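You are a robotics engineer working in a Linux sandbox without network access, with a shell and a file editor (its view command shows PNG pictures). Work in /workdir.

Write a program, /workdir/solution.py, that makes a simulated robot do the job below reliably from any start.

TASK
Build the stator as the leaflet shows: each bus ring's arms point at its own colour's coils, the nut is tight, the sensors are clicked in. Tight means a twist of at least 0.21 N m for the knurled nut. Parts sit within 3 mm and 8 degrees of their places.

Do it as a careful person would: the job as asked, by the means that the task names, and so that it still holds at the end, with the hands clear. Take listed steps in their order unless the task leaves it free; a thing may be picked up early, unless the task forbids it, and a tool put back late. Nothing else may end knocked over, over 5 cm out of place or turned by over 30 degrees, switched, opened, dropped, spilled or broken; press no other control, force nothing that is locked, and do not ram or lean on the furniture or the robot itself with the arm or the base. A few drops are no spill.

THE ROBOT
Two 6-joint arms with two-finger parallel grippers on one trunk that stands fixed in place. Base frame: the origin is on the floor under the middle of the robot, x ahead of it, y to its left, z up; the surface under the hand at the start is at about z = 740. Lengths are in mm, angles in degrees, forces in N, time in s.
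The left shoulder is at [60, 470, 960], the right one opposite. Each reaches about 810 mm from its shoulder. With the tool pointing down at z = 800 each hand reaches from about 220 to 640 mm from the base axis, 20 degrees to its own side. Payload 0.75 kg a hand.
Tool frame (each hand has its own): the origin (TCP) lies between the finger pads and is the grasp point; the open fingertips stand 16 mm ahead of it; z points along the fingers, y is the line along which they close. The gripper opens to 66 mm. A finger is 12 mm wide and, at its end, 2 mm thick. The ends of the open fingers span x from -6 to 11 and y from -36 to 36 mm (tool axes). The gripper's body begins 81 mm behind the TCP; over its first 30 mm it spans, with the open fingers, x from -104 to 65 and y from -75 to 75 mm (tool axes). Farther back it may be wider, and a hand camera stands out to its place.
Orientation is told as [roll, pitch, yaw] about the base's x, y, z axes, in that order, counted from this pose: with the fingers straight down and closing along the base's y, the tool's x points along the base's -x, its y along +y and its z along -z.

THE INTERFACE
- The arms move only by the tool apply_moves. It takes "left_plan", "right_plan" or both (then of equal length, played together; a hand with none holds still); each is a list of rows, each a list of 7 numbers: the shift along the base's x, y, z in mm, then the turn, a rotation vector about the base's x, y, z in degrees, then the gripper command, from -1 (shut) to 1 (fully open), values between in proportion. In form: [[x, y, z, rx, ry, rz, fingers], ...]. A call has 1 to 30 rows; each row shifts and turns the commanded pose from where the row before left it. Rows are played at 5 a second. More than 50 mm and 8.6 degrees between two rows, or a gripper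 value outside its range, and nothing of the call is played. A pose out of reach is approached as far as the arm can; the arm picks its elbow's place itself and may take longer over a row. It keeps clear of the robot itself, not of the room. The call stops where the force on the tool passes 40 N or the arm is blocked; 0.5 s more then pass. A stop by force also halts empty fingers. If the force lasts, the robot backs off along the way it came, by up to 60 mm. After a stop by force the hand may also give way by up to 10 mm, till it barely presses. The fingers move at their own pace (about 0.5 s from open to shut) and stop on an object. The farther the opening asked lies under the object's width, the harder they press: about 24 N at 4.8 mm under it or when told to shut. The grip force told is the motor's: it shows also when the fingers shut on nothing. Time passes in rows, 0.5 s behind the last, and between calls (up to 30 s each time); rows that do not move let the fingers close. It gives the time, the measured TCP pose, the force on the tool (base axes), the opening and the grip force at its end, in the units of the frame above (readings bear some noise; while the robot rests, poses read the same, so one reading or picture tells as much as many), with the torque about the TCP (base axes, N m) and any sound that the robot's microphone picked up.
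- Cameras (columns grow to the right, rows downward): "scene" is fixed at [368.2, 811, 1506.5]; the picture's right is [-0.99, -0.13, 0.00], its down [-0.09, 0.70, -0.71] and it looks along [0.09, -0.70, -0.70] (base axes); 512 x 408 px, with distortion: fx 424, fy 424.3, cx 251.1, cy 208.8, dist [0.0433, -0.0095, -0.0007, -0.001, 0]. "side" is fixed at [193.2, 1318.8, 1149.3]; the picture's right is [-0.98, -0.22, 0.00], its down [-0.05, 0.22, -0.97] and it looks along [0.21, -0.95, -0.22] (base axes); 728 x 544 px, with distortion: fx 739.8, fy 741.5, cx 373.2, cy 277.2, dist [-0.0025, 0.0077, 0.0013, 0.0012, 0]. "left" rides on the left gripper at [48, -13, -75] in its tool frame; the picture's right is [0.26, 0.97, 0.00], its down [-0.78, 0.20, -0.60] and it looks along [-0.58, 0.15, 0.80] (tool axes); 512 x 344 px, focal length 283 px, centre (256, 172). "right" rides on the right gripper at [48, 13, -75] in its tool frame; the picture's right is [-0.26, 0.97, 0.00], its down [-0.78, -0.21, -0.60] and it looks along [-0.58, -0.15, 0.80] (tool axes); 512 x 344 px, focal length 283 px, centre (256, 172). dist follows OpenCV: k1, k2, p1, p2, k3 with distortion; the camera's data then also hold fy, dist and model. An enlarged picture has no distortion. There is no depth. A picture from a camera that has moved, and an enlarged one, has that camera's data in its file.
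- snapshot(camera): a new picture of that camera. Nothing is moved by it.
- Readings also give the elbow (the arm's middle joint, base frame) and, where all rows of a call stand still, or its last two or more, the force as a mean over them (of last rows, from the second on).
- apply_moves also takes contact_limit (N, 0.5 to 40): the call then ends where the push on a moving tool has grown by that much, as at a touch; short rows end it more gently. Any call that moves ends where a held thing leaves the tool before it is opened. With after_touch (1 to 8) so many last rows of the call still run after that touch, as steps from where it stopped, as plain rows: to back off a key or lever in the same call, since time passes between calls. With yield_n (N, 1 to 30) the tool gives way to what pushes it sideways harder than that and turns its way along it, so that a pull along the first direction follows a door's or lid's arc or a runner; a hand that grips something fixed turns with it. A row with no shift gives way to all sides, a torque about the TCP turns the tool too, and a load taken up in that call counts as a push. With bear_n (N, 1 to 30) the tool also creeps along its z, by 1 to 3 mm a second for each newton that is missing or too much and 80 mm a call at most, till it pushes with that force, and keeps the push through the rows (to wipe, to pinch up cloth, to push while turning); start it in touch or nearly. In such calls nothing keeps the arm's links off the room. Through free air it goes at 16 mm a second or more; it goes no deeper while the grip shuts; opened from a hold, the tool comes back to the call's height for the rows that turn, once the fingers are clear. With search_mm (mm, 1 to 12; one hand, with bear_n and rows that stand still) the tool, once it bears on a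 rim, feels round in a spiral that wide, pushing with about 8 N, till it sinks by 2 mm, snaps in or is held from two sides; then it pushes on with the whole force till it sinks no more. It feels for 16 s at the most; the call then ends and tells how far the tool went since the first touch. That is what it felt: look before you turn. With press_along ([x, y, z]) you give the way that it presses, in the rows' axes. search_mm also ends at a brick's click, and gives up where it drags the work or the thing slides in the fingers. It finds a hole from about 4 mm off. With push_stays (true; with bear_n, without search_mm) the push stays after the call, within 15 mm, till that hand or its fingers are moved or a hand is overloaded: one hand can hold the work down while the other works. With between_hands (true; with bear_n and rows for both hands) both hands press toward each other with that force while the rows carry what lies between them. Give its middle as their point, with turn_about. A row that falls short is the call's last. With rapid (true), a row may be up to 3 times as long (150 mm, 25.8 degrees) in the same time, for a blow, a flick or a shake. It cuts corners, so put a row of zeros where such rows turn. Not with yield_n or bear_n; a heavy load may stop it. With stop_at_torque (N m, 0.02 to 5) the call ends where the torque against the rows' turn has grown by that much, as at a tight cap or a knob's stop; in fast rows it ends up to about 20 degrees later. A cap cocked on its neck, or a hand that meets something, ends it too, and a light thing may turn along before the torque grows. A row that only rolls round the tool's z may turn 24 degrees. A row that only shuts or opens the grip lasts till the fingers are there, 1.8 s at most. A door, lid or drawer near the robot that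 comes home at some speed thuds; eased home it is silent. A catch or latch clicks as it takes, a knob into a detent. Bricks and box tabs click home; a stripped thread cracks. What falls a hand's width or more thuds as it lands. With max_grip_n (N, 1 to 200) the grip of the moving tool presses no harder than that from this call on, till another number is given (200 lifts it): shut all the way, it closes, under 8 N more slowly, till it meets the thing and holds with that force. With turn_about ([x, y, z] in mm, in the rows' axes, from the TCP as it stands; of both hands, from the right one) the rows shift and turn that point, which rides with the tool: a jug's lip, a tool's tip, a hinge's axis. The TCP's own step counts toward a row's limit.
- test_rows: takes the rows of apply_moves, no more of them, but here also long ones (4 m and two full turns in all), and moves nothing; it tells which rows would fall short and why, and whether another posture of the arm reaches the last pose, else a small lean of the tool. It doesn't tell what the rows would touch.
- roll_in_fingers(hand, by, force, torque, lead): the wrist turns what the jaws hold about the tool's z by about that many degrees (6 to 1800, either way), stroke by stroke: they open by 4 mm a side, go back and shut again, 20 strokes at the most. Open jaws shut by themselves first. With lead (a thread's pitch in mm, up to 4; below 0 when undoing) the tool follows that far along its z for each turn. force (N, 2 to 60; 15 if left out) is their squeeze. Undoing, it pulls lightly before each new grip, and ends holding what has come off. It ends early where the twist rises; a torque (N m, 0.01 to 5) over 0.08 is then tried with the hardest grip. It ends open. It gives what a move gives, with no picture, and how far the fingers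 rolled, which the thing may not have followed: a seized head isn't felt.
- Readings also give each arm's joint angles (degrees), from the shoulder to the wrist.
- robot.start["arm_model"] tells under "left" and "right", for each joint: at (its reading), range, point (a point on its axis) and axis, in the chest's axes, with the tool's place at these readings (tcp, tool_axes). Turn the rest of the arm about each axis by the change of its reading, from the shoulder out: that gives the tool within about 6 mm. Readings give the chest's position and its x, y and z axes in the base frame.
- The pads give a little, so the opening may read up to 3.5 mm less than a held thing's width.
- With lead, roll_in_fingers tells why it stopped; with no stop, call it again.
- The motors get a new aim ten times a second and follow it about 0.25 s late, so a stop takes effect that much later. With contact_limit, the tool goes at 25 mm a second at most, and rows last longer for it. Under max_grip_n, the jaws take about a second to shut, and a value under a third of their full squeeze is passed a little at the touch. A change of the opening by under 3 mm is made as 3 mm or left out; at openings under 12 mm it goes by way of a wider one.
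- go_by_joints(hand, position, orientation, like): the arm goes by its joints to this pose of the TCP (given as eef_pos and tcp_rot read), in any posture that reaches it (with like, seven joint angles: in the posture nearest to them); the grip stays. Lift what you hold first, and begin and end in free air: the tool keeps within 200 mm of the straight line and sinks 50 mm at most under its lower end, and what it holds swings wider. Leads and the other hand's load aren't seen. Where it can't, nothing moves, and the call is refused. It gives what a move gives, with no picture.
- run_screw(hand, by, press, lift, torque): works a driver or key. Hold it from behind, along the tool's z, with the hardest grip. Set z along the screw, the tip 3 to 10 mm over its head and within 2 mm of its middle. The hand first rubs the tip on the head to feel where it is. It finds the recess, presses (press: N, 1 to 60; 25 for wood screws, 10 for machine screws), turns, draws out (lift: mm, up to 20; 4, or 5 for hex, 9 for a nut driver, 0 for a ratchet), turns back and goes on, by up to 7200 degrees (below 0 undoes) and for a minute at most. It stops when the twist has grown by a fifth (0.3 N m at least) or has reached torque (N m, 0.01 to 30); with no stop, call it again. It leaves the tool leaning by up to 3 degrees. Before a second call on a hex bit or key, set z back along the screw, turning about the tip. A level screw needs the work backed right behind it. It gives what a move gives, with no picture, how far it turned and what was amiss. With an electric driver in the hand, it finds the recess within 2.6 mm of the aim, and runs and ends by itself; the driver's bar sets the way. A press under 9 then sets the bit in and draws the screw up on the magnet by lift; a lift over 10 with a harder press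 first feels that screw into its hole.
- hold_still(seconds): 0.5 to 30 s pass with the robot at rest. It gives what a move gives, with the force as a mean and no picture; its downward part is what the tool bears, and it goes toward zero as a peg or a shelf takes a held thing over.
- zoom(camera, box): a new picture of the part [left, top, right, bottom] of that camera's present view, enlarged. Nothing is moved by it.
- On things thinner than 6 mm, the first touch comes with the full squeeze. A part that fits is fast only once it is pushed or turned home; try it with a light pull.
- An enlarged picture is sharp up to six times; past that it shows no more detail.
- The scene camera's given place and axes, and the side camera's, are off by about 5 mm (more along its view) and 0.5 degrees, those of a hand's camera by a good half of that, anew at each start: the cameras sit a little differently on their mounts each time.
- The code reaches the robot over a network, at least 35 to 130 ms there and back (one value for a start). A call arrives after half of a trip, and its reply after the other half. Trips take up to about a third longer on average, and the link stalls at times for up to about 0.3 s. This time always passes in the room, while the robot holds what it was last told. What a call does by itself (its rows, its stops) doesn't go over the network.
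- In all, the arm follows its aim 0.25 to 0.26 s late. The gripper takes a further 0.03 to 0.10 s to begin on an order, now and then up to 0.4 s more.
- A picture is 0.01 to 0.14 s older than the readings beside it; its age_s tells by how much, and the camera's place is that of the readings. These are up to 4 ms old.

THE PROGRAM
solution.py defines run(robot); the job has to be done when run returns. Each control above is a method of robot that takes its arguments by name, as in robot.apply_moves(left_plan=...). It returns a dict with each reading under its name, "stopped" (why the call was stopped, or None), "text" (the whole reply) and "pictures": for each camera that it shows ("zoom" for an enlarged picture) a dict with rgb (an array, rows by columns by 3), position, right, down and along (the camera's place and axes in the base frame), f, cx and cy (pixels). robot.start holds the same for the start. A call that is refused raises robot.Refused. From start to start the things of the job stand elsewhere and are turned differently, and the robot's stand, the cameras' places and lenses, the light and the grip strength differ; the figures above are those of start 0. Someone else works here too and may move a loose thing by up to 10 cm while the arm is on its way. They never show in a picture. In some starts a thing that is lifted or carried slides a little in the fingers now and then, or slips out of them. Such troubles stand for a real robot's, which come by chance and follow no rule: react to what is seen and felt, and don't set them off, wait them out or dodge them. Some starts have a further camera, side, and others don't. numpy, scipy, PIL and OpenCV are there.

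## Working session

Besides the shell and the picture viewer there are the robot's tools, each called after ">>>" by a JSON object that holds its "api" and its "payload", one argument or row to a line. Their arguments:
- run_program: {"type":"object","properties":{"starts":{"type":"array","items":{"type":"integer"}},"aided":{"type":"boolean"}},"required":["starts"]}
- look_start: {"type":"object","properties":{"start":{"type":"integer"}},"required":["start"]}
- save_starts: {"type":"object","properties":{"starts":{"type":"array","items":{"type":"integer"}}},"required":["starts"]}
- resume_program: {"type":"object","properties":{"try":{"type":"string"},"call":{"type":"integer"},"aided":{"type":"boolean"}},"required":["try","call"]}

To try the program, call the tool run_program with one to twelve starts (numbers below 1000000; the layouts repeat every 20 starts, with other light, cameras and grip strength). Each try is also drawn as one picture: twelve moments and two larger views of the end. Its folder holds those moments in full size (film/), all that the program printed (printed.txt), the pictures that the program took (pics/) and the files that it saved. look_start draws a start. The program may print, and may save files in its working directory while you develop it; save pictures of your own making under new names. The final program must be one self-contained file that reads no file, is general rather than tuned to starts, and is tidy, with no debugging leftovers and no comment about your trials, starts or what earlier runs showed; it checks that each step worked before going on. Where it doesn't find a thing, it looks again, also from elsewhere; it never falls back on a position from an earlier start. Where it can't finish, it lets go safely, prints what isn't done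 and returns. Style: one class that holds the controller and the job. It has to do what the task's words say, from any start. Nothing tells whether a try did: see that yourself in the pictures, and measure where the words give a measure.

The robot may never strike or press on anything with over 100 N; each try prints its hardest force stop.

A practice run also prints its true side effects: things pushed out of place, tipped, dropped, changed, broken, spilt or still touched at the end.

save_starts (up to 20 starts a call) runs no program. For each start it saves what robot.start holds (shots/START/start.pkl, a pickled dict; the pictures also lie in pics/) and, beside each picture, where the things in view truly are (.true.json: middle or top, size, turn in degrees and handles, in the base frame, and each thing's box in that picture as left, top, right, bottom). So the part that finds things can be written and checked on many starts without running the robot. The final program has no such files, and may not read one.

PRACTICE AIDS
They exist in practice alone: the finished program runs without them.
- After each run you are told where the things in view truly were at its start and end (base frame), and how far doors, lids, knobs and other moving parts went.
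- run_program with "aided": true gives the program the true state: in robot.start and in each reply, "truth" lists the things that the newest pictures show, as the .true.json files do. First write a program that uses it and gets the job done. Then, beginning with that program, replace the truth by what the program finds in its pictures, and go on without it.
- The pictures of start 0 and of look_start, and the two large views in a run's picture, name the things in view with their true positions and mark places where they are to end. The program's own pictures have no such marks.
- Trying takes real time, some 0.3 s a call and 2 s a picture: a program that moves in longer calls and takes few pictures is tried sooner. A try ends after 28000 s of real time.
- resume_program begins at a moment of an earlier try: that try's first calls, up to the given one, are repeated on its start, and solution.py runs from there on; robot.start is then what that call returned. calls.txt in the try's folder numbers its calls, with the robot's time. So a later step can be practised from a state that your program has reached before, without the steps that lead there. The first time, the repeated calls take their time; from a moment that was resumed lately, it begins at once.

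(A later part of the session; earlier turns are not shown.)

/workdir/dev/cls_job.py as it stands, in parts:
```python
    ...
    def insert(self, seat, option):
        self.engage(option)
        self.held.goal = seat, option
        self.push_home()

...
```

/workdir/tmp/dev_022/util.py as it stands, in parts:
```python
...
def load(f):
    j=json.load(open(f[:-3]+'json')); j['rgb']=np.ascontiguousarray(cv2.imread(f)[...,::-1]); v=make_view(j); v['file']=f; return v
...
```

>>> {"api": "run_program", "payload": {
  "starts": [23,26,28,29,30,31,32,33,36,37,38,39]
}}

```text
start 23: the program ran to its end; ended at 1078 s after 664 calls; force stops 0; side effects: none; picture: runs/024_start23/film.png
truly, at the start (base frame, mm): stator back iron middle [455.0, 136.0, 789.0], turned -92.0 degrees; red coil middle [464.0, 307.0, 752.0], turned -72.0 degrees; red coil middle [552.0, -3.0, 752.0], turned 76.0 degrees; yellow coil middle [299.0, 305.0, 752.0], turned -99.0 degrees; yellow coil middle [455.0, -121.0, 752.0], turned -64.0 degrees; blue coil middle [471.0, 464.0, 752.0], turned -111.0 degrees; blue coil middle [362.0, -263.0, 752.0], turned 28.0 degrees; red coil middle [373.0, 418.0, 752.0], turned -63.0 degrees; red coil middle [360.0, -120.0, 752.0], turned -105.0 degrees; yellow coil middle [444.0, 384.0, 752.0], turned 110.0 degrees; yellow coil middle [379.0, -18.0, 752.0], turned -88.0 degrees; blue coil middle [477.0, 550.0, 752.0], turned -152.0 degrees; blue coil middle [450.0, -38.0, 752.0], turned -70.0 degrees; red bus ring middle [577.0, 417.0, 744.0], turned -79.0 degrees; yellow bus ring middle [650.0, 545.0, 744.0], turned -113.0 degrees; blue bus ring middle [592.0, 287.0, 744.0], turned -108.0 degrees
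truly, at the end (base frame, mm): stator back iron middle [433.0, 159.0, 789.0], turned -89.0 degrees; red coil middle [389.0, 174.0, 766.0], turned 76.0 degrees; red coil middle [389.0, 142.0, 766.0], turned 106.0 degrees; yellow coil middle [495.0, 205.0, 766.0], turned -44.0 degrees; yellow coil middle [466.0, 220.0, 766.0], turned -14.0 degrees; blue coil middle [469.0, 98.0, 766.0], turned -164.0 degrees; blue coil middle [405.0, 203.0, 766.0], turned 46.0 degrees; red coil middle [512.0, 144.0, 766.0], turned -104.0 degrees; red coil middle [511.0, 177.0, 766.0], turned -74.0 degrees; yellow coil middle [435.0, 98.0, 766.0], turned 166.0 degrees; yellow coil middle [407.0, 114.0, 766.0], turned 136.0 degrees; blue coil middle [496.0, 115.0, 766.0], turned -134.0 degrees; blue coil middle [433.0, 220.0, 766.0], turned 16.0 degrees; red bus ring middle [451.0, 159.0, 787.0], turned 89.0 degrees; yellow bus ring middle [451.0, 159.0, 796.0], turned -32.0 degrees; blue bus ring middle [451.0, 159.0, 805.0], turned -153.0 degrees
END seated 20 pics 102 cpu 120

start 26: the program ran to its end; ended at 1169 s after 717 calls; force stops 0; side effects: ax coil10 on the floor; picture: runs/024_start26/film.png
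truly, at the start (base frame, mm): stator back iron middle [463.0, 36.0, 789.0], turned -88.0 degrees; red coil middle [477.0, 222.0, 752.0], turned -94.0 degrees; red coil middle [482.0, -182.0, 752.0], turned 93.0 degrees; yellow coil middle [310.0, 143.0, 752.0], turned -88.0 degrees; yellow coil middle [305.0, -89.0, 752.0], turned 71.0 degrees; blue coil middle [456.0, 415.0, 752.0], turned -76.0 degrees; blue coil middle [419.0, -371.0, 752.0], turned 92.0 degrees; red coil middle [318.0, 249.0, 752.0], turned 48.0 degrees; red coil middle [490.0, -272.0, 752.0], turned -120.0 degrees; yellow coil middle [516.0, 300.0, 752.0], turned 114.0 degrees; yellow coil middle [358.0, -160.0, 752.0], turned -89.0 degrees; blue coil middle [315.0, 349.0, 752.0], turned -92.0 degrees; blue coil middle [474.0, -107.0, 752.0], turned -27.0 degrees; red bus ring middle [617.0, 374.0, 744.0], turned 117.0 degrees; yellow bus ring middle [675.0, 485.0, 744.0], turned 111.0 degrees; blue bus ring middle [600.0, 182.0, 744.0], turned -101.0 degrees
truly, at the end (base frame, mm): stator back iron middle [391.0, 110.0, 789.0], turned -83.0 degrees; red coil middle [350.0, 89.0, 766.0], turned 112.0 degrees; red coil middle [472.0, 105.0, 766.0], turned -98.0 degrees; yellow coil middle [447.0, 163.0, 766.0], turned -38.0 degrees; yellow coil middle [370.0, 63.0, 766.0], turned 142.0 degrees; blue coil middle [433.0, 54.0, 766.0], turned -158.0 degrees; blue coil middle [385.0, 171.0, 766.0], turned 21.0 degrees; red coil middle [345.0, 122.0, 766.0], turned 82.0 degrees; red coil middle [468.0, 137.0, 766.0], turned -68.0 degrees; yellow coil middle [400.0, 50.0, 766.0], turned 172.0 degrees; yellow coil middle [417.0, 176.0, 766.0], turned -8.0 degrees; blue coil middle [-632.0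, 528.0, 16.0], turned 164.0 degrees; blue coil middle [459.0, 74.0, 766.0], turned -128.0 degrees; red bus ring middle [617.0, 374.0, 744.0], turned 117.0 degrees; yellow bus ring middle [675.0, 485.0, 744.0], turned 111.0 degrees; blue bus ring middle [600.0, 182.0, 744.0], turned -101.0 degrees
 265.1   TROUBLE stopped in row 5 (left hand): the held thing left the tool; the commanded pose is now the mea
 462.7   TROUBLE stopped in row 5 (left hand): the held thing left the tool; the commanded pose is now the mea
 645.9   TROUBLE no coil is found
 727.7   TROUBLE no coil is found
END seated 11 pics 212 cpu 188

start 28: the program ran to its end; ended at 686 s after 524 calls; force stops 0; side effects: none; picture: runs/024_start28/film.png
truly, at the start (base frame, mm): stator back iron middle [491.0, 46.0, 789.0], turned -89.0 degrees; red coil middle [461.0, 202.0, 752.0], turned -111.0 degrees; red coil middle [497.0, -184.0, 752.0], turned 72.0 degrees; yellow coil middle [334.0, 115.0, 752.0], turned 138.0 degrees; yellow coil middle [401.0, -248.0, 752.0], turned 37.0 degrees; blue coil middle [455.0, 406.0, 752.0], turned 65.0 degrees; blue coil middle [306.0, -344.0, 752.0], turned -30.0 degrees; red coil middle [381.0, 246.0, 752.0], turned 151.0 degrees; red coil middle [327.0, -199.0, 752.0], turned -101.0 degrees; yellow coil middle [431.0, 324.0, 752.0], turned 111.0 degrees; yellow coil middle [302.0, 17.0, 752.0], turned -126.0 degrees; blue coil middle [349.0, 460.0, 752.0], turned -86.0 degrees; blue coil middle [519.0, -97.0, 752.0], turned 97.0 degrees; red bus ring middle [609.0, 322.0, 744.0], turned -72.0 degrees; yellow bus ring middle [599.0, 493.0, 744.0], turned 140.0 degrees; blue bus ring middle [595.0, 196.0, 744.0], turned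 -78.0 degrees
truly, at the end (base frame, mm): stator back iron middle [373.0, 86.0, 789.0], turned -89.0 degrees; red coil middle [452.0, 71.0, 766.0], turned -104.0 degrees; red coil middle [497.0, -184.0, 752.0], turned 72.0 degrees; yellow coil middle [276.0, 220.0, 752.0], turned -90.0 degrees; yellow coil middle [431.0, -419.0, 752.0], turned -91.0 degrees; blue coil middle [455.0, 406.0, 752.0], turned 65.0 degrees; blue coil middle [327.0, -399.0, 752.0], turned -91.0 degrees; red coil middle [329.0, 102.0, 766.0], turned 76.0 degrees; red coil middle [327.0, -199.0, 752.0], turned -101.0 degrees; yellow coil middle [431.0, 324.0, 752.0], turned 111.0 degrees; yellow coil middle [294.0, -23.0, 752.0], turned -91.0 degrees; blue coil middle [349.0, 460.0, 752.0], turned -86.0 degrees; blue coil middle [519.0, -97.0, 752.0], turned 97.0 degrees; red bus ring middle [609.0, 322.0, 744.0], turned -72.0 degrees; yellow bus ring middle [599.0, 493.0, 744.0], turned 140.0 degrees; blue bus ring middle [595.0, 196.0, 744.0], turned -78.0 degrees
 556.0   TROUBLE the fingers did not get round the part
END seated 2 pics 80 cpu 154

start 29: the program ran to its end; ended at 1160 s after 737 calls; force stops 0; side effects: none; picture: runs/024_start29/film.png
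truly, at the start (base frame, mm): stator back iron middle [511.0, 166.0, 789.0], turned -91.0 degrees; red coil middle [456.0, 305.0, 752.0], turned -71.0 degrees; red coil middle [449.0, -106.0, 752.0], turned 104.0 degrees; yellow coil middle [307.0, 273.0, 752.0], turned -100.0 degrees; yellow coil middle [317.0, -72.0, 752.0], turned -124.0 degrees; blue coil middle [536.0, 584.0, 752.0], turned 23.0 degrees; blue coil middle [340.0, -160.0, 752.0], turned 58.0 degrees; red coil middle [327.0, 367.0, 752.0], turned 174.0 degrees; red coil middle [487.0, -196.0, 752.0], turned -10.0 degrees; yellow coil middle [469.0, 433.0, 752.0], turned -97.0 degrees; yellow coil middle [393.0, -4.0, 752.0], turned -113.0 degrees; blue coil middle [400.0, 458.0, 752.0], turned 101.0 degrees; blue coil middle [533.0, -3.0, 752.0], turned 142.0 degrees; red bus ring middle [720.0, 348.0, 744.0], turned 67.0 degrees; yellow bus ring middle [584.0, 411.0, 744.0], turned -142.0 degrees; blue bus ring middle [568.0, 310.0, 744.0], turned -87.0 degrees
truly, at the end (base frame, mm): stator back iron middle [431.0, 153.0, 789.0], turned -93.0 degrees; red coil middle [389.0, 173.0, 766.0], turned 71.0 degrees; red coil middle [510.0, 132.0, 766.0], turned -108.0 degrees; yellow coil middle [429.0, 91.0, 766.0], turned 162.0 degrees; yellow coil middle [469.0, 212.0, 766.0], turned -18.0 degrees; blue coil middle [462.0, 90.0, 766.0], turned -168.0 degrees; blue coil middle [437.0, 214.0, 766.0], turned 12.0 degrees; red coil middle [387.0, 139.0, 766.0], turned 101.0 degrees; red coil middle [511.0, 165.0, 766.0], turned -78.0 degrees; yellow coil middle [496.0, 194.0, 766.0], turned -48.0 degrees; yellow coil middle [402.0, 111.0, 766.0], turned 131.0 degrees; blue coil middle [491.0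, 104.0, 766.0], turned -138.0 degrees; blue coil middle [407.0, 199.0, 766.0], turned 42.0 degrees; red bus ring middle [449.0, 152.0, 787.0], turned 85.0 degrees; yellow bus ring middle [449.0, 152.0, 796.0], turned -36.0 degrees; blue bus ring middle [449.0, 152.0, 805.0], turned -157.0 degrees
1071.5   TROUBLE no way to take the sensor
1084.9   TROUBLE no way to take the sensor
1099.5   TROUBLE no way to take the sensor
1110.7   TROUBLE no way to take the sensor
END seated 19 pics 111 cpu 173

start 30: the program ran to its end; ended at 1017 s after 662 calls; force stops 0; side effects: none; picture: runs/024_start30/film.png
truly, at the start (base frame, mm): stator back iron middle [516.0, 144.0, 789.0], turned -85.0 degrees; red coil middle [471.0, 318.0, 752.0], turned -75.0 degrees; red coil middle [469.0, -101.0, 752.0], turned -57.0 degrees; yellow coil middle [389.0, 304.0, 752.0], turned -92.0 degrees; yellow coil middle [295.0, -77.0, 752.0], turned -103.0 degrees; blue coil middle [360.0, 594.0, 752.0], turned 1.0 degrees; blue coil middle [359.0, -196.0, 752.0], turned -17.0 degrees; red coil middle [315.0, 412.0, 752.0], turned 177.0 degrees; red coil middle [489.0, -239.0, 752.0], turned -78.0 degrees; yellow coil middle [381.0, 407.0, 752.0], turned -95.0 degrees; yellow coil middle [296.0, 84.0, 752.0], turned -102.0 degrees; blue coil middle [447.0, 500.0, 752.0], turned -110.0 degrees; blue coil middle [393.0, -36.0, 752.0], turned -45.0 degrees; red bus ring middle [586.0, 440.0, 744.0], turned -75.0 degrees; yellow bus ring middle [631.0, 538.0, 744.0], turned -100.0 degrees; blue bus ring middle [582.0, 338.0, 744.0], turned -86.0 degrees
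truly, at the end (base frame, mm): stator back iron middle [430.0, 169.0, 789.0], turned -85.0 degrees; red coil middle [385.0, 182.0, 766.0], turned 80.0 degrees; red coil middle [510.0, 159.0, 766.0], turned -100.0 degrees; yellow coil middle [489.0, 219.0, 766.0], turned -40.0 degrees; yellow coil middle [460.0, 232.0, 766.0], turned -11.0 degrees; blue coil middle [496.0, 129.0, 766.0], turned -130.0 degrees; blue coil middle [399.0, 212.0, 766.0], turned 49.0 degrees; red coil middle [388.0, 149.0, 766.0], turned 110.0 degrees; red coil middle [507.0, 192.0, 766.0], turned -70.0 degrees; yellow coil middle [436.0, 108.0, 766.0], turned 170.0 degrees; yellow coil middle [407.0, 122.0, 766.0], turned 140.0 degrees; blue coil middle [469.0, 110.0, 766.0], turned -161.0 degrees; blue coil middle [427.0, 230.0, 766.0], turned 20.0 degrees; red bus ring middle [448.0, 170.0, 787.0], turned 92.0 degrees; yellow bus ring middle [448.0, 170.0, 796.0], turned -28.0 degrees; blue bus ring middle [448.0, 170.0, 805.0], turned -149.0 degrees
END seated 20 pics 103 cpu 124

start 31: the program ran to its end; ended at 1244 s after 782 calls; force stops 0; side effects: none; picture: runs/024_start31/film.png
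truly, at the start (base frame, mm): stator back iron middle [515.0, 48.0, 789.0], turned -87.0 degrees; red coil middle [474.0, 188.0, 752.0], turned 23.0 degrees; red coil middle [482.0, -175.0, 752.0], turned 126.0 degrees; yellow coil middle [363.0, 198.0, 752.0], turned -74.0 degrees; yellow coil middle [318.0, -70.0, 752.0], turned -179.0 degrees; blue coil middle [448.0, 508.0, 752.0], turned -7.0 degrees; blue coil middle [342.0, -343.0, 752.0], turned -148.0 degrees; red coil middle [307.0, 293.0, 752.0], turned -109.0 degrees; red coil middle [432.0, -268.0, 752.0], turned -61.0 degrees; yellow coil middle [453.0, 268.0, 752.0], turned 97.0 degrees; yellow coil middle [369.0, -149.0, 752.0], turned -59.0 degrees; blue coil middle [425.0, 399.0, 752.0], turned 80.0 degrees; blue coil middle [461.0, -94.0, 752.0], turned 144.0 degrees; red bus ring middle [556.0, 310.0, 744.0], turned -67.0 degrees; yellow bus ring middle [662.0, 417.0, 744.0], turned -110.0 degrees; blue bus ring middle [592.0, 208.0, 744.0], turned 106.0 degrees
truly, at the end (base frame, mm): stator back iron middle [414.0, 144.0, 789.0], turned -81.0 degrees; red coil middle [494.0, 142.0, 766.0], turned -96.0 degrees; red coil middle [489.0, 174.0, 766.0], turned -66.0 degrees; yellow coil middle [468.0, 199.0, 766.0], turned -36.0 degrees; yellow coil middle [395.0, 96.0, 766.0], turned 144.0 degrees; blue coil middle [457.0, 89.0, 766.0], turned -155.0 degrees; blue coil middle [380.0, 184.0, 766.0], turned 54.0 degrees; red coil middle [368.0, 153.0, 766.0], turned 85.0 degrees; red coil middle [374.0, 121.0, 766.0], turned 114.0 degrees; yellow coil middle [425.0, 84.0, 766.0], turned 175.0 degrees; yellow coil middle [438.0, 210.0, 766.0], turned -5.0 degrees; blue coil middle [483.0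, 110.0, 766.0], turned -125.0 degrees; blue coil middle [406.0, 205.0, 766.0], turned 24.0 degrees; red bus ring middle [431.0, 147.0, 787.0], turned 97.0 degrees; yellow bus ring middle [431.0, 147.0, 796.0], turned -23.0 degrees; blue bus ring middle [431.0, 147.0, 805.0], turned -144.0 degrees
  52.2   TROUBLE stopped in row 2 (left hand): the held thing left the tool; the commanded pose is now the mea
END seated 20 pics 115 cpu 133

start 32: the program ran to its end; ended at 1205 s after 826 calls; force stops 0; side effects: none; picture: runs/024_start32/film.png
truly, at the start (base frame, mm): stator back iron middle [480.0, 40.0, 789.0], turned -90.0 degrees; red coil middle [471.0, 189.0, 752.0], turned -163.0 degrees; red coil middle [490.0, -213.0, 752.0], turned 97.0 degrees; yellow coil middle [297.0, 156.0, 752.0], turned -74.0 degrees; yellow coil middle [343.0, -165.0, 752.0], turned -83.0 degrees; blue coil middle [457.0, 395.0, 752.0], turned 75.0 degrees; blue coil middle [352.0, -317.0, 752.0], turned 35.0 degrees; red coil middle [337.0, 268.0, 752.0], turned -69.0 degrees; red coil middle [471.0, -297.0, 752.0], turned 150.0 degrees; yellow coil middle [517.0, 329.0, 752.0], turned 95.0 degrees; yellow coil middle [307.0, 21.0, 752.0], turned 21.0 degrees; blue coil middle [454.0, 489.0, 752.0], turned -117.0 degrees; blue coil middle [488.0, -113.0, 752.0], turned 101.0 degrees; red bus ring middle [614.0, 312.0, 744.0], turned 177.0 degrees; yellow bus ring middle [576.0, 456.0, 744.0], turned 106.0 degrees; blue bus ring middle [581.0, 182.0, 744.0], turned -89.0 degrees
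truly, at the end (base frame, mm): stator back iron middle [360.0, 85.0, 789.0], turned -89.0 degrees; red coil middle [317.0, 68.0, 766.0], turned 106.0 degrees; red coil middle [439.0, 70.0, 766.0], turned -104.0 degrees; yellow coil middle [422.0, 131.0, 766.0], turned -44.0 degrees; yellow coil middle [334.0, 40.0, 766.0], turned 136.0 degrees; blue coil middle [423.0, 41.0, 766.0], turned -134.0 degrees; blue coil middle [332.0, 130.0, 766.0], turned 46.0 degrees; red coil middle [316.0, 101.0, 766.0], turned 76.0 degrees; red coil middle [438.0, 103.0, 766.0], turned -74.0 degrees; yellow coil middle [362.0, 23.0, 766.0], turned 166.0 degrees; yellow coil middle [393.0, 147.0, 766.0], turned -14.0 degrees; blue coil middle [395.0, 24.0, 766.0], turned -164.0 degrees; blue coil middle [361.0, 147.0, 766.0], turned 16.0 degrees; red bus ring middle [378.0, 85.0, 787.0], turned -92.0 degrees; yellow bus ring middle [378.0, 85.0, 796.0], turned -33.0 degrees; blue bus ring middle [378.0, 85.0, 805.0], turned 27.0 degrees
  48.4   TROUBLE stopped in row 2 (left hand): the held thing left the tool; the commanded pose is now the mea
 203.5   TROUBLE stopped in row 1 (left hand): the held thing left the tool; the commanded pose is now the mea
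 547.5   TROUBLE stopped in row 5 (right hand): the held thing left the tool; the commanded pose is now the me
 677.0   TROUBLE the fingers did not get round the part
END seated 20 pics 117 cpu 122

start 33: the program ran to its end; ended at 991 s after 650 calls; force stops 1, the hardest at 40 N; side effects: ax sensor2 is still touched; picture: runs/024_start33/film.png
truly, at the start (base frame, mm): stator back iron middle [465.0, 241.0, 789.0], turned -88.0 degrees; red coil middle [467.0, 380.0, 752.0], turned -167.0 degrees; red coil middle [502.0, 7.0, 752.0], turned -19.0 degrees; yellow coil middle [395.0, 387.0, 752.0], turned 0.0 degrees; yellow coil middle [418.0, 3.0, 752.0], turned -56.0 degrees; blue coil middle [448.0, 594.0, 752.0], turned 30.0 degrees; blue coil middle [313.0, 3.0, 752.0], turned 113.0 degrees; red coil middle [374.0, 461.0, 752.0], turned 144.0 degrees; red coil middle [487.0, -64.0, 752.0], turned -90.0 degrees; yellow coil middle [481.0, 474.0, 752.0], turned -159.0 degrees; yellow coil middle [339.0, 79.0, 752.0], turned -126.0 degrees; blue coil middle [325.0, 572.0, 752.0], turned 67.0 degrees; blue coil middle [460.0, 99.0, 752.0], turned -129.0 degrees; red bus ring middle [577.0, 509.0, 744.0], turned -39.0 degrees; yellow bus ring middle [586.0, 688.0, 744.0], turned 167.0 degrees; blue bus ring middle [585.0, 385.0, 744.0], turned -88.0 degrees
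truly, at the end (base frame, mm): stator back iron middle [464.0, 241.0, 789.0], turned -88.0 degrees; red coil middle [421.0, 256.0, 766.0], turned 77.0 degrees; red coil middle [543.0, 259.0, 766.0], turned -73.0 degrees; yellow coil middle [497.0, 303.0, 766.0], turned -13.0 degrees; yellow coil middle [468.0, 180.0, 766.0], turned 167.0 degrees; blue coil middle [528.0, 197.0, 766.0], turned -133.0 degrees; blue coil middle [436.0, 285.0, 766.0], turned 47.0 degrees; red coil middle [422.0, 223.0, 766.0], turned 107.0 degrees; red coil middle [544.0, 227.0, 766.0], turned -104.0 degrees; yellow coil middle [439.0, 195.0, 766.0], turned 137.0 degrees; yellow coil middle [526.0, 286.0, 766.0], turned -43.0 degrees; blue coil middle [465.0, 302.0, 766.0], turned 17.0 degrees; blue coil middle [500.0, 180.0, 766.0], turned -163.0 degrees; red bus ring middle [483.0, 241.0, 787.0], turned 90.0 degrees; yellow bus ring middle [482.0, 241.0, 796.0], turned -31.0 degrees; blue bus ring middle [482.0, 241.0, 805.0], turned -152.0 degrees
 858.8   TROUBLE no way to take the sensor
 928.3   TROUBLE the part does not get down to the bench
 943.0   TROUBLE the part does not get down to the bench
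 954.7   TROUBLE the part does not get down to the bench
END seated 18 pics 108 cpu 152

start 36: the program ran to its end; ended at 1091 s after 677 calls; force stops 0; side effects: none; picture: runs/024_start36/film.png
truly, at the start (base frame, mm): stator back iron middle [484.0, 225.0, 789.0], turned -80.0 degrees; red coil middle [448.0, 388.0, 752.0], turned -79.0 degrees; red coil middle [574.0, 26.0, 752.0], turned 120.0 degrees; yellow coil middle [350.0, 417.0, 752.0], turned -79.0 degrees; yellow coil middle [350.0, -13.0, 752.0], turned -115.0 degrees; blue coil middle [472.0, 571.0, 752.0], turned 0.0 degrees; blue coil middle [306.0, -99.0, 752.0], turned 121.0 degrees; red coil middle [369.0, 491.0, 752.0], turned -98.0 degrees; red coil middle [429.0, -64.0, 752.0], turned -92.0 degrees; yellow coil middle [451.0, 455.0, 752.0], turned 81.0 degrees; yellow coil middle [375.0, 61.0, 752.0], turned -68.0 degrees; blue coil middle [307.0, 593.0, 752.0], turned 61.0 degrees; blue coil middle [482.0, 39.0, 752.0], turned -112.0 degrees; red bus ring middle [575.0, 515.0, 744.0], turned 105.0 degrees; yellow bus ring middle [658.0, 634.0, 744.0], turned 79.0 degrees; blue bus ring middle [547.0, 395.0, 744.0], turned 96.0 degrees
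truly, at the end (base frame, mm): stator back iron middle [484.0, 225.0, 789.0], turned -80.0 degrees; red coil middle [439.0, 235.0, 766.0], turned 85.0 degrees; red coil middle [559.0, 255.0, 766.0], turned -65.0 degrees; yellow coil middle [465.0, 177.0, 766.0], turned 145.0 degrees; yellow coil middle [496.0, 166.0, 766.0], turned 175.0 degrees; blue coil middle [554.0, 191.0, 766.0], turned -125.0 degrees; blue coil middle [475.0, 286.0, 766.0], turned 25.0 degrees; red coil middle [444.0, 202.0, 766.0], turned 115.0 degrees; red coil middle [565.0, 223.0, 766.0], turned -95.0 degrees; yellow coil middle [507.0, 291.0, 766.0], turned -5.0 degrees; yellow coil middle [539.0, 280.0, 766.0], turned -35.0 degrees; blue coil middle [528.0, 171.0, 766.0], turned -155.0 degrees; blue coil middle [450.0, 265.0, 766.0], turned 55.0 degrees; red bus ring middle [502.0, 228.0, 787.0], turned -82.0 degrees; yellow bus ring middle [502.0, 228.0, 796.0], turned -22.0 degrees; blue bus ring middle [502.0, 228.0, 805.0], turned 37.0 degrees
1006.1   TROUBLE no sensor where one was seen
END seated 20 pics 104 cpu 162

start 37: the program ran to its end; ended at 1123 s after 697 calls; force stops 0; side effects: none; picture: runs/024_start37/film.png
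truly, at the start (base frame, mm): stator back iron middle [462.0, 235.0, 789.0], turned -93.0 degrees; red coil middle [443.0, 404.0, 752.0], turned -72.0 degrees; red coil middle [457.0, 0.0, 752.0], turned 76.0 degrees; yellow coil middle [301.0, 374.0, 752.0], turned 133.0 degrees; yellow coil middle [303.0, -4.0, 752.0], turned -79.0 degrees; blue coil middle [464.0, 671.0, 752.0], turned 146.0 degrees; blue coil middle [433.0, -170.0, 752.0], turned 56.0 degrees; red coil middle [324.0, 487.0, 752.0], turned -139.0 degrees; red coil middle [433.0, -71.0, 752.0], turned -116.0 degrees; yellow coil middle [474.0, 498.0, 752.0], turned 80.0 degrees; yellow coil middle [386.0, 62.0, 752.0], turned -109.0 degrees; blue coil middle [435.0, 565.0, 752.0], turned -6.0 degrees; blue coil middle [511.0, 69.0, 752.0], turned 106.0 degrees; red bus ring middle [584.0, 489.0, 744.0], turned 65.0 degrees; yellow bus ring middle [610.0, 623.0, 744.0], turned 134.0 degrees; blue bus ring middle [595.0, 385.0, 744.0], turned 93.0 degrees
truly, at the end (base frame, mm): stator back iron middle [462.0, 235.0, 789.0], turned -93.0 degrees; red coil middle [419.0, 253.0, 766.0], turned 72.0 degrees; red coil middle [541.0, 248.0, 766.0], turned -78.0 degrees; yellow coil middle [432.0, 191.0, 766.0], turned 132.0 degrees; yellow coil middle [526.0, 277.0, 766.0], turned -48.0 degrees; blue coil middle [522.0, 187.0, 766.0], turned -138.0 degrees; blue coil middle [437.0, 281.0, 766.0], turned 42.0 degrees; red coil middle [417.0, 221.0, 766.0], turned 102.0 degrees; red coil middle [540.0, 215.0, 766.0], turned -108.0 degrees; yellow coil middle [460.0, 174.0, 766.0], turned 162.0 degrees; yellow coil middle [499.0, 294.0, 766.0], turned -18.0 degrees; blue coil middle [493.0, 172.0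, 766.0], turned -167.0 degrees; blue coil middle [466.0, 296.0, 766.0], turned 13.0 degrees; red bus ring middle [480.0, 234.0, 787.0], turned 85.0 degrees; yellow bus ring middle [480.0, 234.0, 796.0], turned -36.0 degrees; blue bus ring middle [480.0, 234.0, 805.0], turned 23.0 degrees
 900.0   TROUBLE no sensor where one was seen
 986.6   TROUBLE the fingers did not get round the part
1014.2   TROUBLE no way to take the sensor
1031.8   TROUBLE no way to take the sensor
END seated 19 pics 117 cpu 222

start 38: the program ran to its end; ended at 988 s after 641 calls; force stops 0; side effects: none; picture: runs/024_start38/film.png
truly, at the start (base frame, mm): stator back iron middle [514.0, 238.0, 789.0], turned -91.0 degrees; red coil middle [447.0, 412.0, 752.0], turned 180.0 degrees; red coil middle [527.0, -4.0, 752.0], turned -165.0 degrees; yellow coil middle [300.0, 371.0, 752.0], turned 1.0 degrees; yellow coil middle [341.0, 4.0, 752.0], turned 93.0 degrees; blue coil middle [494.0, 614.0, 752.0], turned -134.0 degrees; blue coil middle [364.0, -123.0, 752.0], turned -132.0 degrees; red coil middle [336.0, 465.0, 752.0], turned -99.0 degrees; red coil middle [457.0, -81.0, 752.0], turned 44.0 degrees; yellow coil middle [412.0, 520.0, 752.0], turned 62.0 degrees; yellow coil middle [309.0, 132.0, 752.0], turned -61.0 degrees; blue coil middle [395.0, 622.0, 752.0], turned 8.0 degrees; blue coil middle [487.0, 77.0, 752.0], turned -58.0 degrees; red bus ring middle [693.0, 475.0, 744.0], turned -83.0 degrees; yellow bus ring middle [541.0, 521.0, 744.0], turned -114.0 degrees; blue bus ring middle [567.0, 409.0, 744.0], turned -115.0 degrees
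truly, at the end (base frame, mm): stator back iron middle [482.0, 268.0, 789.0], turned -87.0 degrees; red coil middle [439.0, 249.0, 766.0], turned 108.0 degrees; red coil middle [560.0, 289.0, 766.0], turned -72.0 degrees; yellow coil middle [487.0, 207.0, 766.0], turned 169.0 degrees; yellow coil middle [458.0, 222.0, 766.0], turned 138.0 degrees; blue coil middle [519.0, 209.0, 766.0], turned -161.0 degrees; blue coil middle [479.0, 330.0, 766.0], turned 18.0 degrees; red coil middle [437.0, 282.0, 766.0], turned 78.0 degrees; red coil middle [562.0, 256.0, 766.0], turned -101.0 degrees; yellow coil middle [512.0, 332.0, 766.0], turned -11.0 degrees; yellow coil middle [541.0, 317.0, 766.0], turned -41.0 degrees; blue coil middle [389.0, 622.0, 756.0], turned -6.0 degrees; blue coil middle [547.0, 227.0, 766.0], turned -132.0 degrees; red bus ring middle [693.0, 475.0, 744.0], turned -83.0 degrees; yellow bus ring middle [541.0, 521.0, 744.0], turned -114.0 degrees; blue bus ring middle [567.0, 409.0, 744.0], turned -115.0 degrees
 126.3   TROUBLE stopped in row 2 (right hand): the held thing left the tool; the commanded pose is now the me
 356.7   TROUBLE the fingers did not get round the part
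 373.3   TROUBLE stopped in row 5 (left hand): the held thing left the tool; the commanded pose is now the mea
 449.8   TROUBLE the fingers did not get round the part
END seated 11 pics 185 cpu 163

start 39: the program ran to its end; ended at 1100 s after 758 calls; force stops 0; side effects: none; picture: runs/024_start39/film.png
truly, at the start (base frame, mm): stator back iron middle [480.0, 90.0, 789.0], turned -90.0 degrees; red coil middle [440.0, 225.0, 752.0], turned -81.0 degrees; red coil middle [554.0, -72.0, 752.0], turned -158.0 degrees; yellow coil middle [308.0, 200.0, 752.0], turned -81.0 degrees; yellow coil middle [349.0, -219.0, 752.0], turned -150.0 degrees; blue coil middle [452.0, 468.0, 752.0], turned 40.0 degrees; blue coil middle [355.0, -310.0, 752.0], turned -131.0 degrees; red coil middle [446.0, 389.0, 752.0], turned -85.0 degrees; red coil middle [387.0, -129.0, 752.0], turned -11.0 degrees; yellow coil middle [434.0, 309.0, 752.0], turned 156.0 degrees; yellow coil middle [307.0, -4.0, 752.0], turned 120.0 degrees; blue coil middle [356.0, 375.0, 752.0], turned 126.0 degrees; blue coil middle [473.0, -121.0, 752.0], turned -102.0 degrees; red bus ring middle [652.0, 360.0, 744.0], turned 102.0 degrees; yellow bus ring middle [551.0, 526.0, 744.0], turned -17.0 degrees; blue bus ring middle [544.0, 280.0, 744.0], turned 91.0 degrees
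truly, at the end (base frame, mm): stator back iron middle [420.0, 151.0, 789.0], turned -85.0 degrees; red coil middle [500.0, 141.0, 766.0], turned -100.0 degrees; red coil middle [379.0, 130.0, 766.0], turned 110.0 degrees; yellow coil middle [478.0, 201.0, 766.0], turned -40.0 degrees; yellow coil middle [449.0, 215.0, 766.0], turned -10.0 degrees; blue coil middle [460.0, 92.0, 766.0], turned -160.0 degrees; blue coil middle [389.0, 193.0, 766.0], turned 50.0 degrees; red coil middle [376.0, 163.0, 766.0], turned 81.0 degrees; red coil middle [498.0, 174.0, 766.0], turned -70.0 degrees; yellow coil middle [427.0, 90.0, 766.0], turned 170.0 degrees; yellow coil middle [397.0, 104.0, 766.0], turned 141.0 degrees; blue coil middle [486.0, 112.0, 766.0], turned -130.0 degrees; blue coil middle [416.0, 212.0, 766.0], turned 20.0 degrees; red bus ring middle [438.0, 152.0, 787.0], turned -87.0 degrees; yellow bus ring middle [438.0, 152.0, 796.0], turned 152.0 degrees; blue bus ring middle [438.0, 152.0, 805.0], turned 31.0 degrees
 169.4   TROUBLE the fingers did not get round the part
END seated 20 pics 113 cpu 125
```

```bash
cd /workdir; for s in 26 31 32 38; do echo == $s; grep -B5 -A7 "TROUBLE stopped" runs/024_start$s/out.txt | grep -v "pocket\|call\|sight" | cut -c1-150; done
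```

```text
== 26
 249.2 HOP yellow coil#2 [399. 302. 740.] left cost 0.00 grasp 5 42 tilt 0 -> ('seat', array([16., 61., 14.]))
 256.9     discover 31 coil [507. 297.] 0.59 yellow [0.59, 1.0, 0.0, 1.0, 0.85]
 256.9   view 31 left tip [397.7 302.3 792.8] seen 3 missing []
 261.2     shut left yellow coil#2 42 41.1 [ 1.3 -0.8 -0.1 -0.1  0.5 -0.4]
 265.1   TROUBLE stopped in row 5 (left hand): the held thing left the tool; the commanded pose is now the measured one
 270.1     discover 32 coil [385. 296.] 0.79 yellow [0.79, 1.0, 0.0, 1.0, 1.05]
 270.1   view 32 left tip [311.4 402.8 940.8] seen 4 missing []
 270.1 HOP yellow coil#7 [507. 297. 740.] left cost 0.00 grasp 5 42 tilt 0 -> ('seat', array([16., 61., 14.]))
 277.1   view 33 left tip [510.2 295.7 793.9] seen 2 missing []
 281.3     shut left yellow coil#7 42 41.1 [-0.2  0.2  0.2  0.   0.1  0. ]
--
 449.8 HOP blue coil#3 [305. 346. 740.] left cost 0.07 grasp 5 42 tilt 0 -> ('seat', array([-45.,  45.,  14.]))
 454.2   view 52 left tip [306.9 347.6 793.8] seen 2 missing []
 458.5     shut left blue coil#3 42 41.1 [ 0.4  0.2  0.4  0.1  0.2 -0.1]
 461.9   EXTRA {'heard': 'thud'}
 462.7   TROUBLE stopped in row 5 (left hand): the held thing left the tool; the commanded pose is now the measured one
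 467.4   view 53 left tip [285.2 339.  940.9] seen 1 missing [('coil', 'blue')]
 469.9   view 54 left tip [284.9 340.7 941.1] seen 2 missing [('coil', 'blue')]
 473.4   view 55 left tip [244.4 286.9 941. ] seen 1 missing [('coil', 'blue')]
 478.4   view 56 left tip [387.4 381.5 940.4] seen 1 missing [('coil', 'blue')]
 483.4   view 57 left tip [484.5 226.5 940.5] seen 4 missing [('coil', 'blue')]
 487.6   view 58 left tip [388.  558.5 939.1] seen 0 missing [('coil', 'blue')]
 492.3   view 59 left tip [406.7 123.7 941.2] seen 5 missing [('coil', 'blue')]
== 31
  26.2     way [315 130] ['red coil#4', 'yellow coil#6']
  26.2 HOP yellow coil#6 [361. 200. 740.] left cost 1.14 grasp 5 42 tilt 0 -> (array([260.,  20., 740.]), 'up 1.0')
  43.9   view 9 left tip [361.4 201.3 793.3] seen 2 missing []
  49.6     shut left yellow coil#6 42 41.0 [-0.6  1.  -1.5  0.2  0.   0.1]
  52.2   TROUBLE stopped in row 2 (left hand): the held thing left the tool; the commanded pose is now the measured one
  56.5     discover 10 coil [369. 192.] 0.75 yellow [0.75, 1.0, 0.0, 1.0, 1.06]
  56.5     discover 10 holder [238. 260.] 0.44 dark [0.45, 1.0, 0.01, 0.67, 0.61]
  56.5   view 10 left tip [286.4 340.8 942.9] seen 8 missing []
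  56.5     way [315 130] ['red coil#4', 'yellow coil#23']
  56.5 HOP yellow coil#23 [363. 197. 740.] left cost 1.14 grasp 5 42 tilt 0 -> (array([260.,  20., 740.]), 'up 1.0')
== 32
  25.1     way [345 130] ['yellow coil#3', 'yellow coil#4']
  25.1 HOP yellow coil#3 [291. 155. 740.] left cost 1.12 grasp 5 42 tilt 0 -> (array([420., 280., 740.]), 'up 1.0')
  41.1   view 9 left tip [292.7 154.  792.5] seen 3 missing []
  45.8     shut left yellow coil#3 42 41.2 [ 0.   0.9  0.4  0.2  0.  -0.2]
  48.4   TROUBLE stopped in row 2 (left hand): the held thing left the tool; the commanded pose is now the measured one
  52.4     discover 10 coil [303. 155.] 0.88 yellow [0.88, 1.0, 0.0, 0.97, 1.05]
  52.4   view 10 left tip [301.7 229.7 941.7] seen 5 missing []
  52.4     way [345 130] ['yellow coil#4', 'yellow coil#22']
  52.4 HOP yellow coil#22 [299. 157. 740.] left cost 1.12 grasp 5 42 tilt 0 -> (array([420., 280., 740.]), 'up 1.0')
  56.5   view 11 left tip [297.9 157.9 793.4] seen 2 missing []
--
 188.4 HOP red coil#15 [320. -43. 740.] left cost 0.00 grasp 5 42 tilt 0 -> ('seat', array([-61.,  16.,  14.]))
 195.7   view 25 left tip [315.9 -42.2 794.8] seen 2 missing []
 200.5     shut left red coil#15 42 41.2 [-0.2 -0.1  0.6  0.2  0.1 -0.2]
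 203.5   TROUBLE stopped in row 1 (left hand): the held thing left the tool; the commanded pose is now the measured one
 209.9     discover 26 coil [327. -47.] 0.89 red [0.89, 1.0, 0.0, 0.92, 1.06]
 209.9   view 26 left tip [270.6 106.1 942.5] seen 6 missing []
 209.9 HOP red coil#23 [325. -41. 740.] left cost 0.00 grasp 5 42 tilt 0 -> ('seat', array([-61.,  16.,  14.]))
 215.5   view 27 left tip [325.2 -40.6 795.1] seen 2 missing []
--
 538.9   view 60 right tip [ 345.6 -318.7  795.1] seen 5 missing []
 543.7     shut right blue coil#19 42 41.2 [-0.1  0.5 -1.  -0.3  0.7 -0.2]
 547.5   TROUBLE stopped in row 5 (right hand): the held thing left the tool; the commanded pose is now the measured one
 553.1     discover 61 coil [ 350. -299.] 0.85 blue [0.85, 1.0, 0.0, 1.0, 1.06]
 553.1   view 61 right tip [ 286.3 -342.4  940.5] seen 4 missing []
 553.1 HOP blue coil#24 [ 347. -306.  740.] right cost 1.17 grasp 5 42 tilt 0 -> (array([300., -60., 740.]), 'up 1.0')
== 38
 109.5 HOP red coil#0 [454. -91. 740.] right cost 1.13 grasp 5 42 tilt 0 -> (array([260., -60., 740.]), 'up 1.0')
 118.2     discover 21 coil [526. -14.] 0.63 red [0.63, 1.0, 0.0, 1.0, 1.03]
 118.2   view 21 right tip [451.5 -97.6 786.9] seen 5 missing []
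 123.8     shut right red coil#0 42 41.2 [ 0.1 -0.3 -0.7  0.1 -0.   0. ]
 126.3   TROUBLE stopped in row 2 (right hand): the held thing left the tool; the commanded pose is now the measured one
 131.0     discover 22 coil [465. -86.] 0.83 red [0.83, 1.0, 0.0, 1.0, 1.05]
 131.0     discover 22 sensor [ 507. -246.] 0.70 dark [0.7, 1.0, 0.02, 0.99, 0.74]
 131.0   view 22 right tip [ 267.9 -106.4  938.8] seen 6 missing []
--
 361.0 HOP blue coil#17 [403. 616. 740.] left cost 0.00 grasp 5 42 tilt 0 -> ('seat', array([-16.,  61.,  14.]))
 363.7   view 47 left tip [404.1 617.7 792.6] seen 2 missing []
 369.4     shut left blue coil#17 42 41.2 [-1.6  0.2  0.2  0.  -0.1 -0.4]
 373.3   TROUBLE stopped in row 5 (left hand): the held thing left the tool; the commanded pose is now the measured one
 377.5     discover 48 coil [396. 609.] 0.35 blue [0.36, 1.0, 0.01, 0.94, 1.05]
 377.5   view 48 left tip [309.2 537.8 944.4] seen 2 missing [('coil', 'blue')]
 380.7     discover 49 coil [397. 607.] 0.41 blue [0.41, 1.0, 0.0, 0.97, 0.71]
 380.7   view 49 left tip [308.6 536.6 940.7] seen 4 missing [('coil', 'blue')]
 383.9     discover 50 coil [394. 608.] 0.38 blue [0.44, 0.88, 0.0, 0.98, 1.05]
 383.9   view 50 left tip [388.7 558.9 943.7] seen 1 missing [('coil', 'blue')]
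 386.7     discover 51 coil [390. 614.] 0.35 blue [0.35, 1.0, 0.0, 0.95, 0.69]
```

```bash
cd /workdir; grep -n " 45[4-9]\.[0-9] s\| 46[0-7]\.[0-9] s" runs/024_start26/calls.txt; python3 - <<'E'
import pickle,numpy as np
np.set_printoptions(precision=1,suppress=True,linewidth=200)
import sys; sys.path.insert(0,'.')
D=pickle.load(open('runs/024_start26/log.pkl','rb'))
for m in D['log']:
    if m['what']=='move' and 450<m['t']<470: print(m['t'],m['rows'],m['q'],m['miss'],m['force'])
E
ls runs/024_start26/film runs/024_start26/pics | head -30; ls runs/024_start26
```

```text
290:290 454.2 s apply_moves
291:291 454.4 s snapshot
292:292 456.2 s apply_moves
293:293 457.0 s apply_moves
294:294 458.5 s apply_moves
295:295 459.5 s apply_moves
296:296 461.9 s apply_moves
297:297 462.7 s go_by_joints
298:298 464.2 s apply_moves
299:299 465.4 s apply_moves
300:300 467.4 s apply_moves
301:301 467.5 s snapshot
454.2 14 [-26.6  17.8 125.5  -0.2  32.8  65.5] [ 2.7 -0.3  0.1 -0.  -0.1  0. ] [1.7, -0.7, 3.6]
456.2 4 [-26.8  26.7 126.7  -0.3  22.8  65.5] [ 0.1  0.1 -0.5 -0.   0.1  0.1] [2.1, -0.6, 3.8]
459.5 2 [-26.7  22.  126.3  -0.2  28.   65.4] [ 0.4 -0.  -1.8 -0.1  0.1 -0.1] [0.4, -0.4, -7.9]
465.4 3 [-33.3  10.7 107.5   0.   58.4  65.3] [ 0.2 -0.2  0.1  0.3  0.1  0.2] [1.3, -1.0, -5.6]
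467.4 5 [-39.1   6.1 107.1  10.3  77.7  33.6] [-0.5 -1.3  1.9 -0.  -0.4  0.3] [6.9, -4.5, -0.2]
469.9 7 [-29.6   9.4 103.5  -0.3  81.6   1.3] [ 0.4  0.1  0.5  0.4  0.1 -0. ] [-7.2, 3.7, -1.8]
runs/024_start26/film:
00_0s.png
01_53s.png
02_90s.png
03_128s.png
04_187s.png
05_264s.png
06_407s.png
07_571s.png
08_745s.png
09_873s.png
10_1026s.png
11_1169s.png

runs/024_start26/pics:
000_left.json
000_left.png
000_right.json
000_right.png
000_scene.json
000_scene.png
000_side.json
000_side.png
005_left.json
005_left.png
007_left.json
007_left.png
009_left.json
009_left.png
012_left.json
calls.txt
film
film.png
log.pkl
out.txt
pics
printed.txt
solution.py
```

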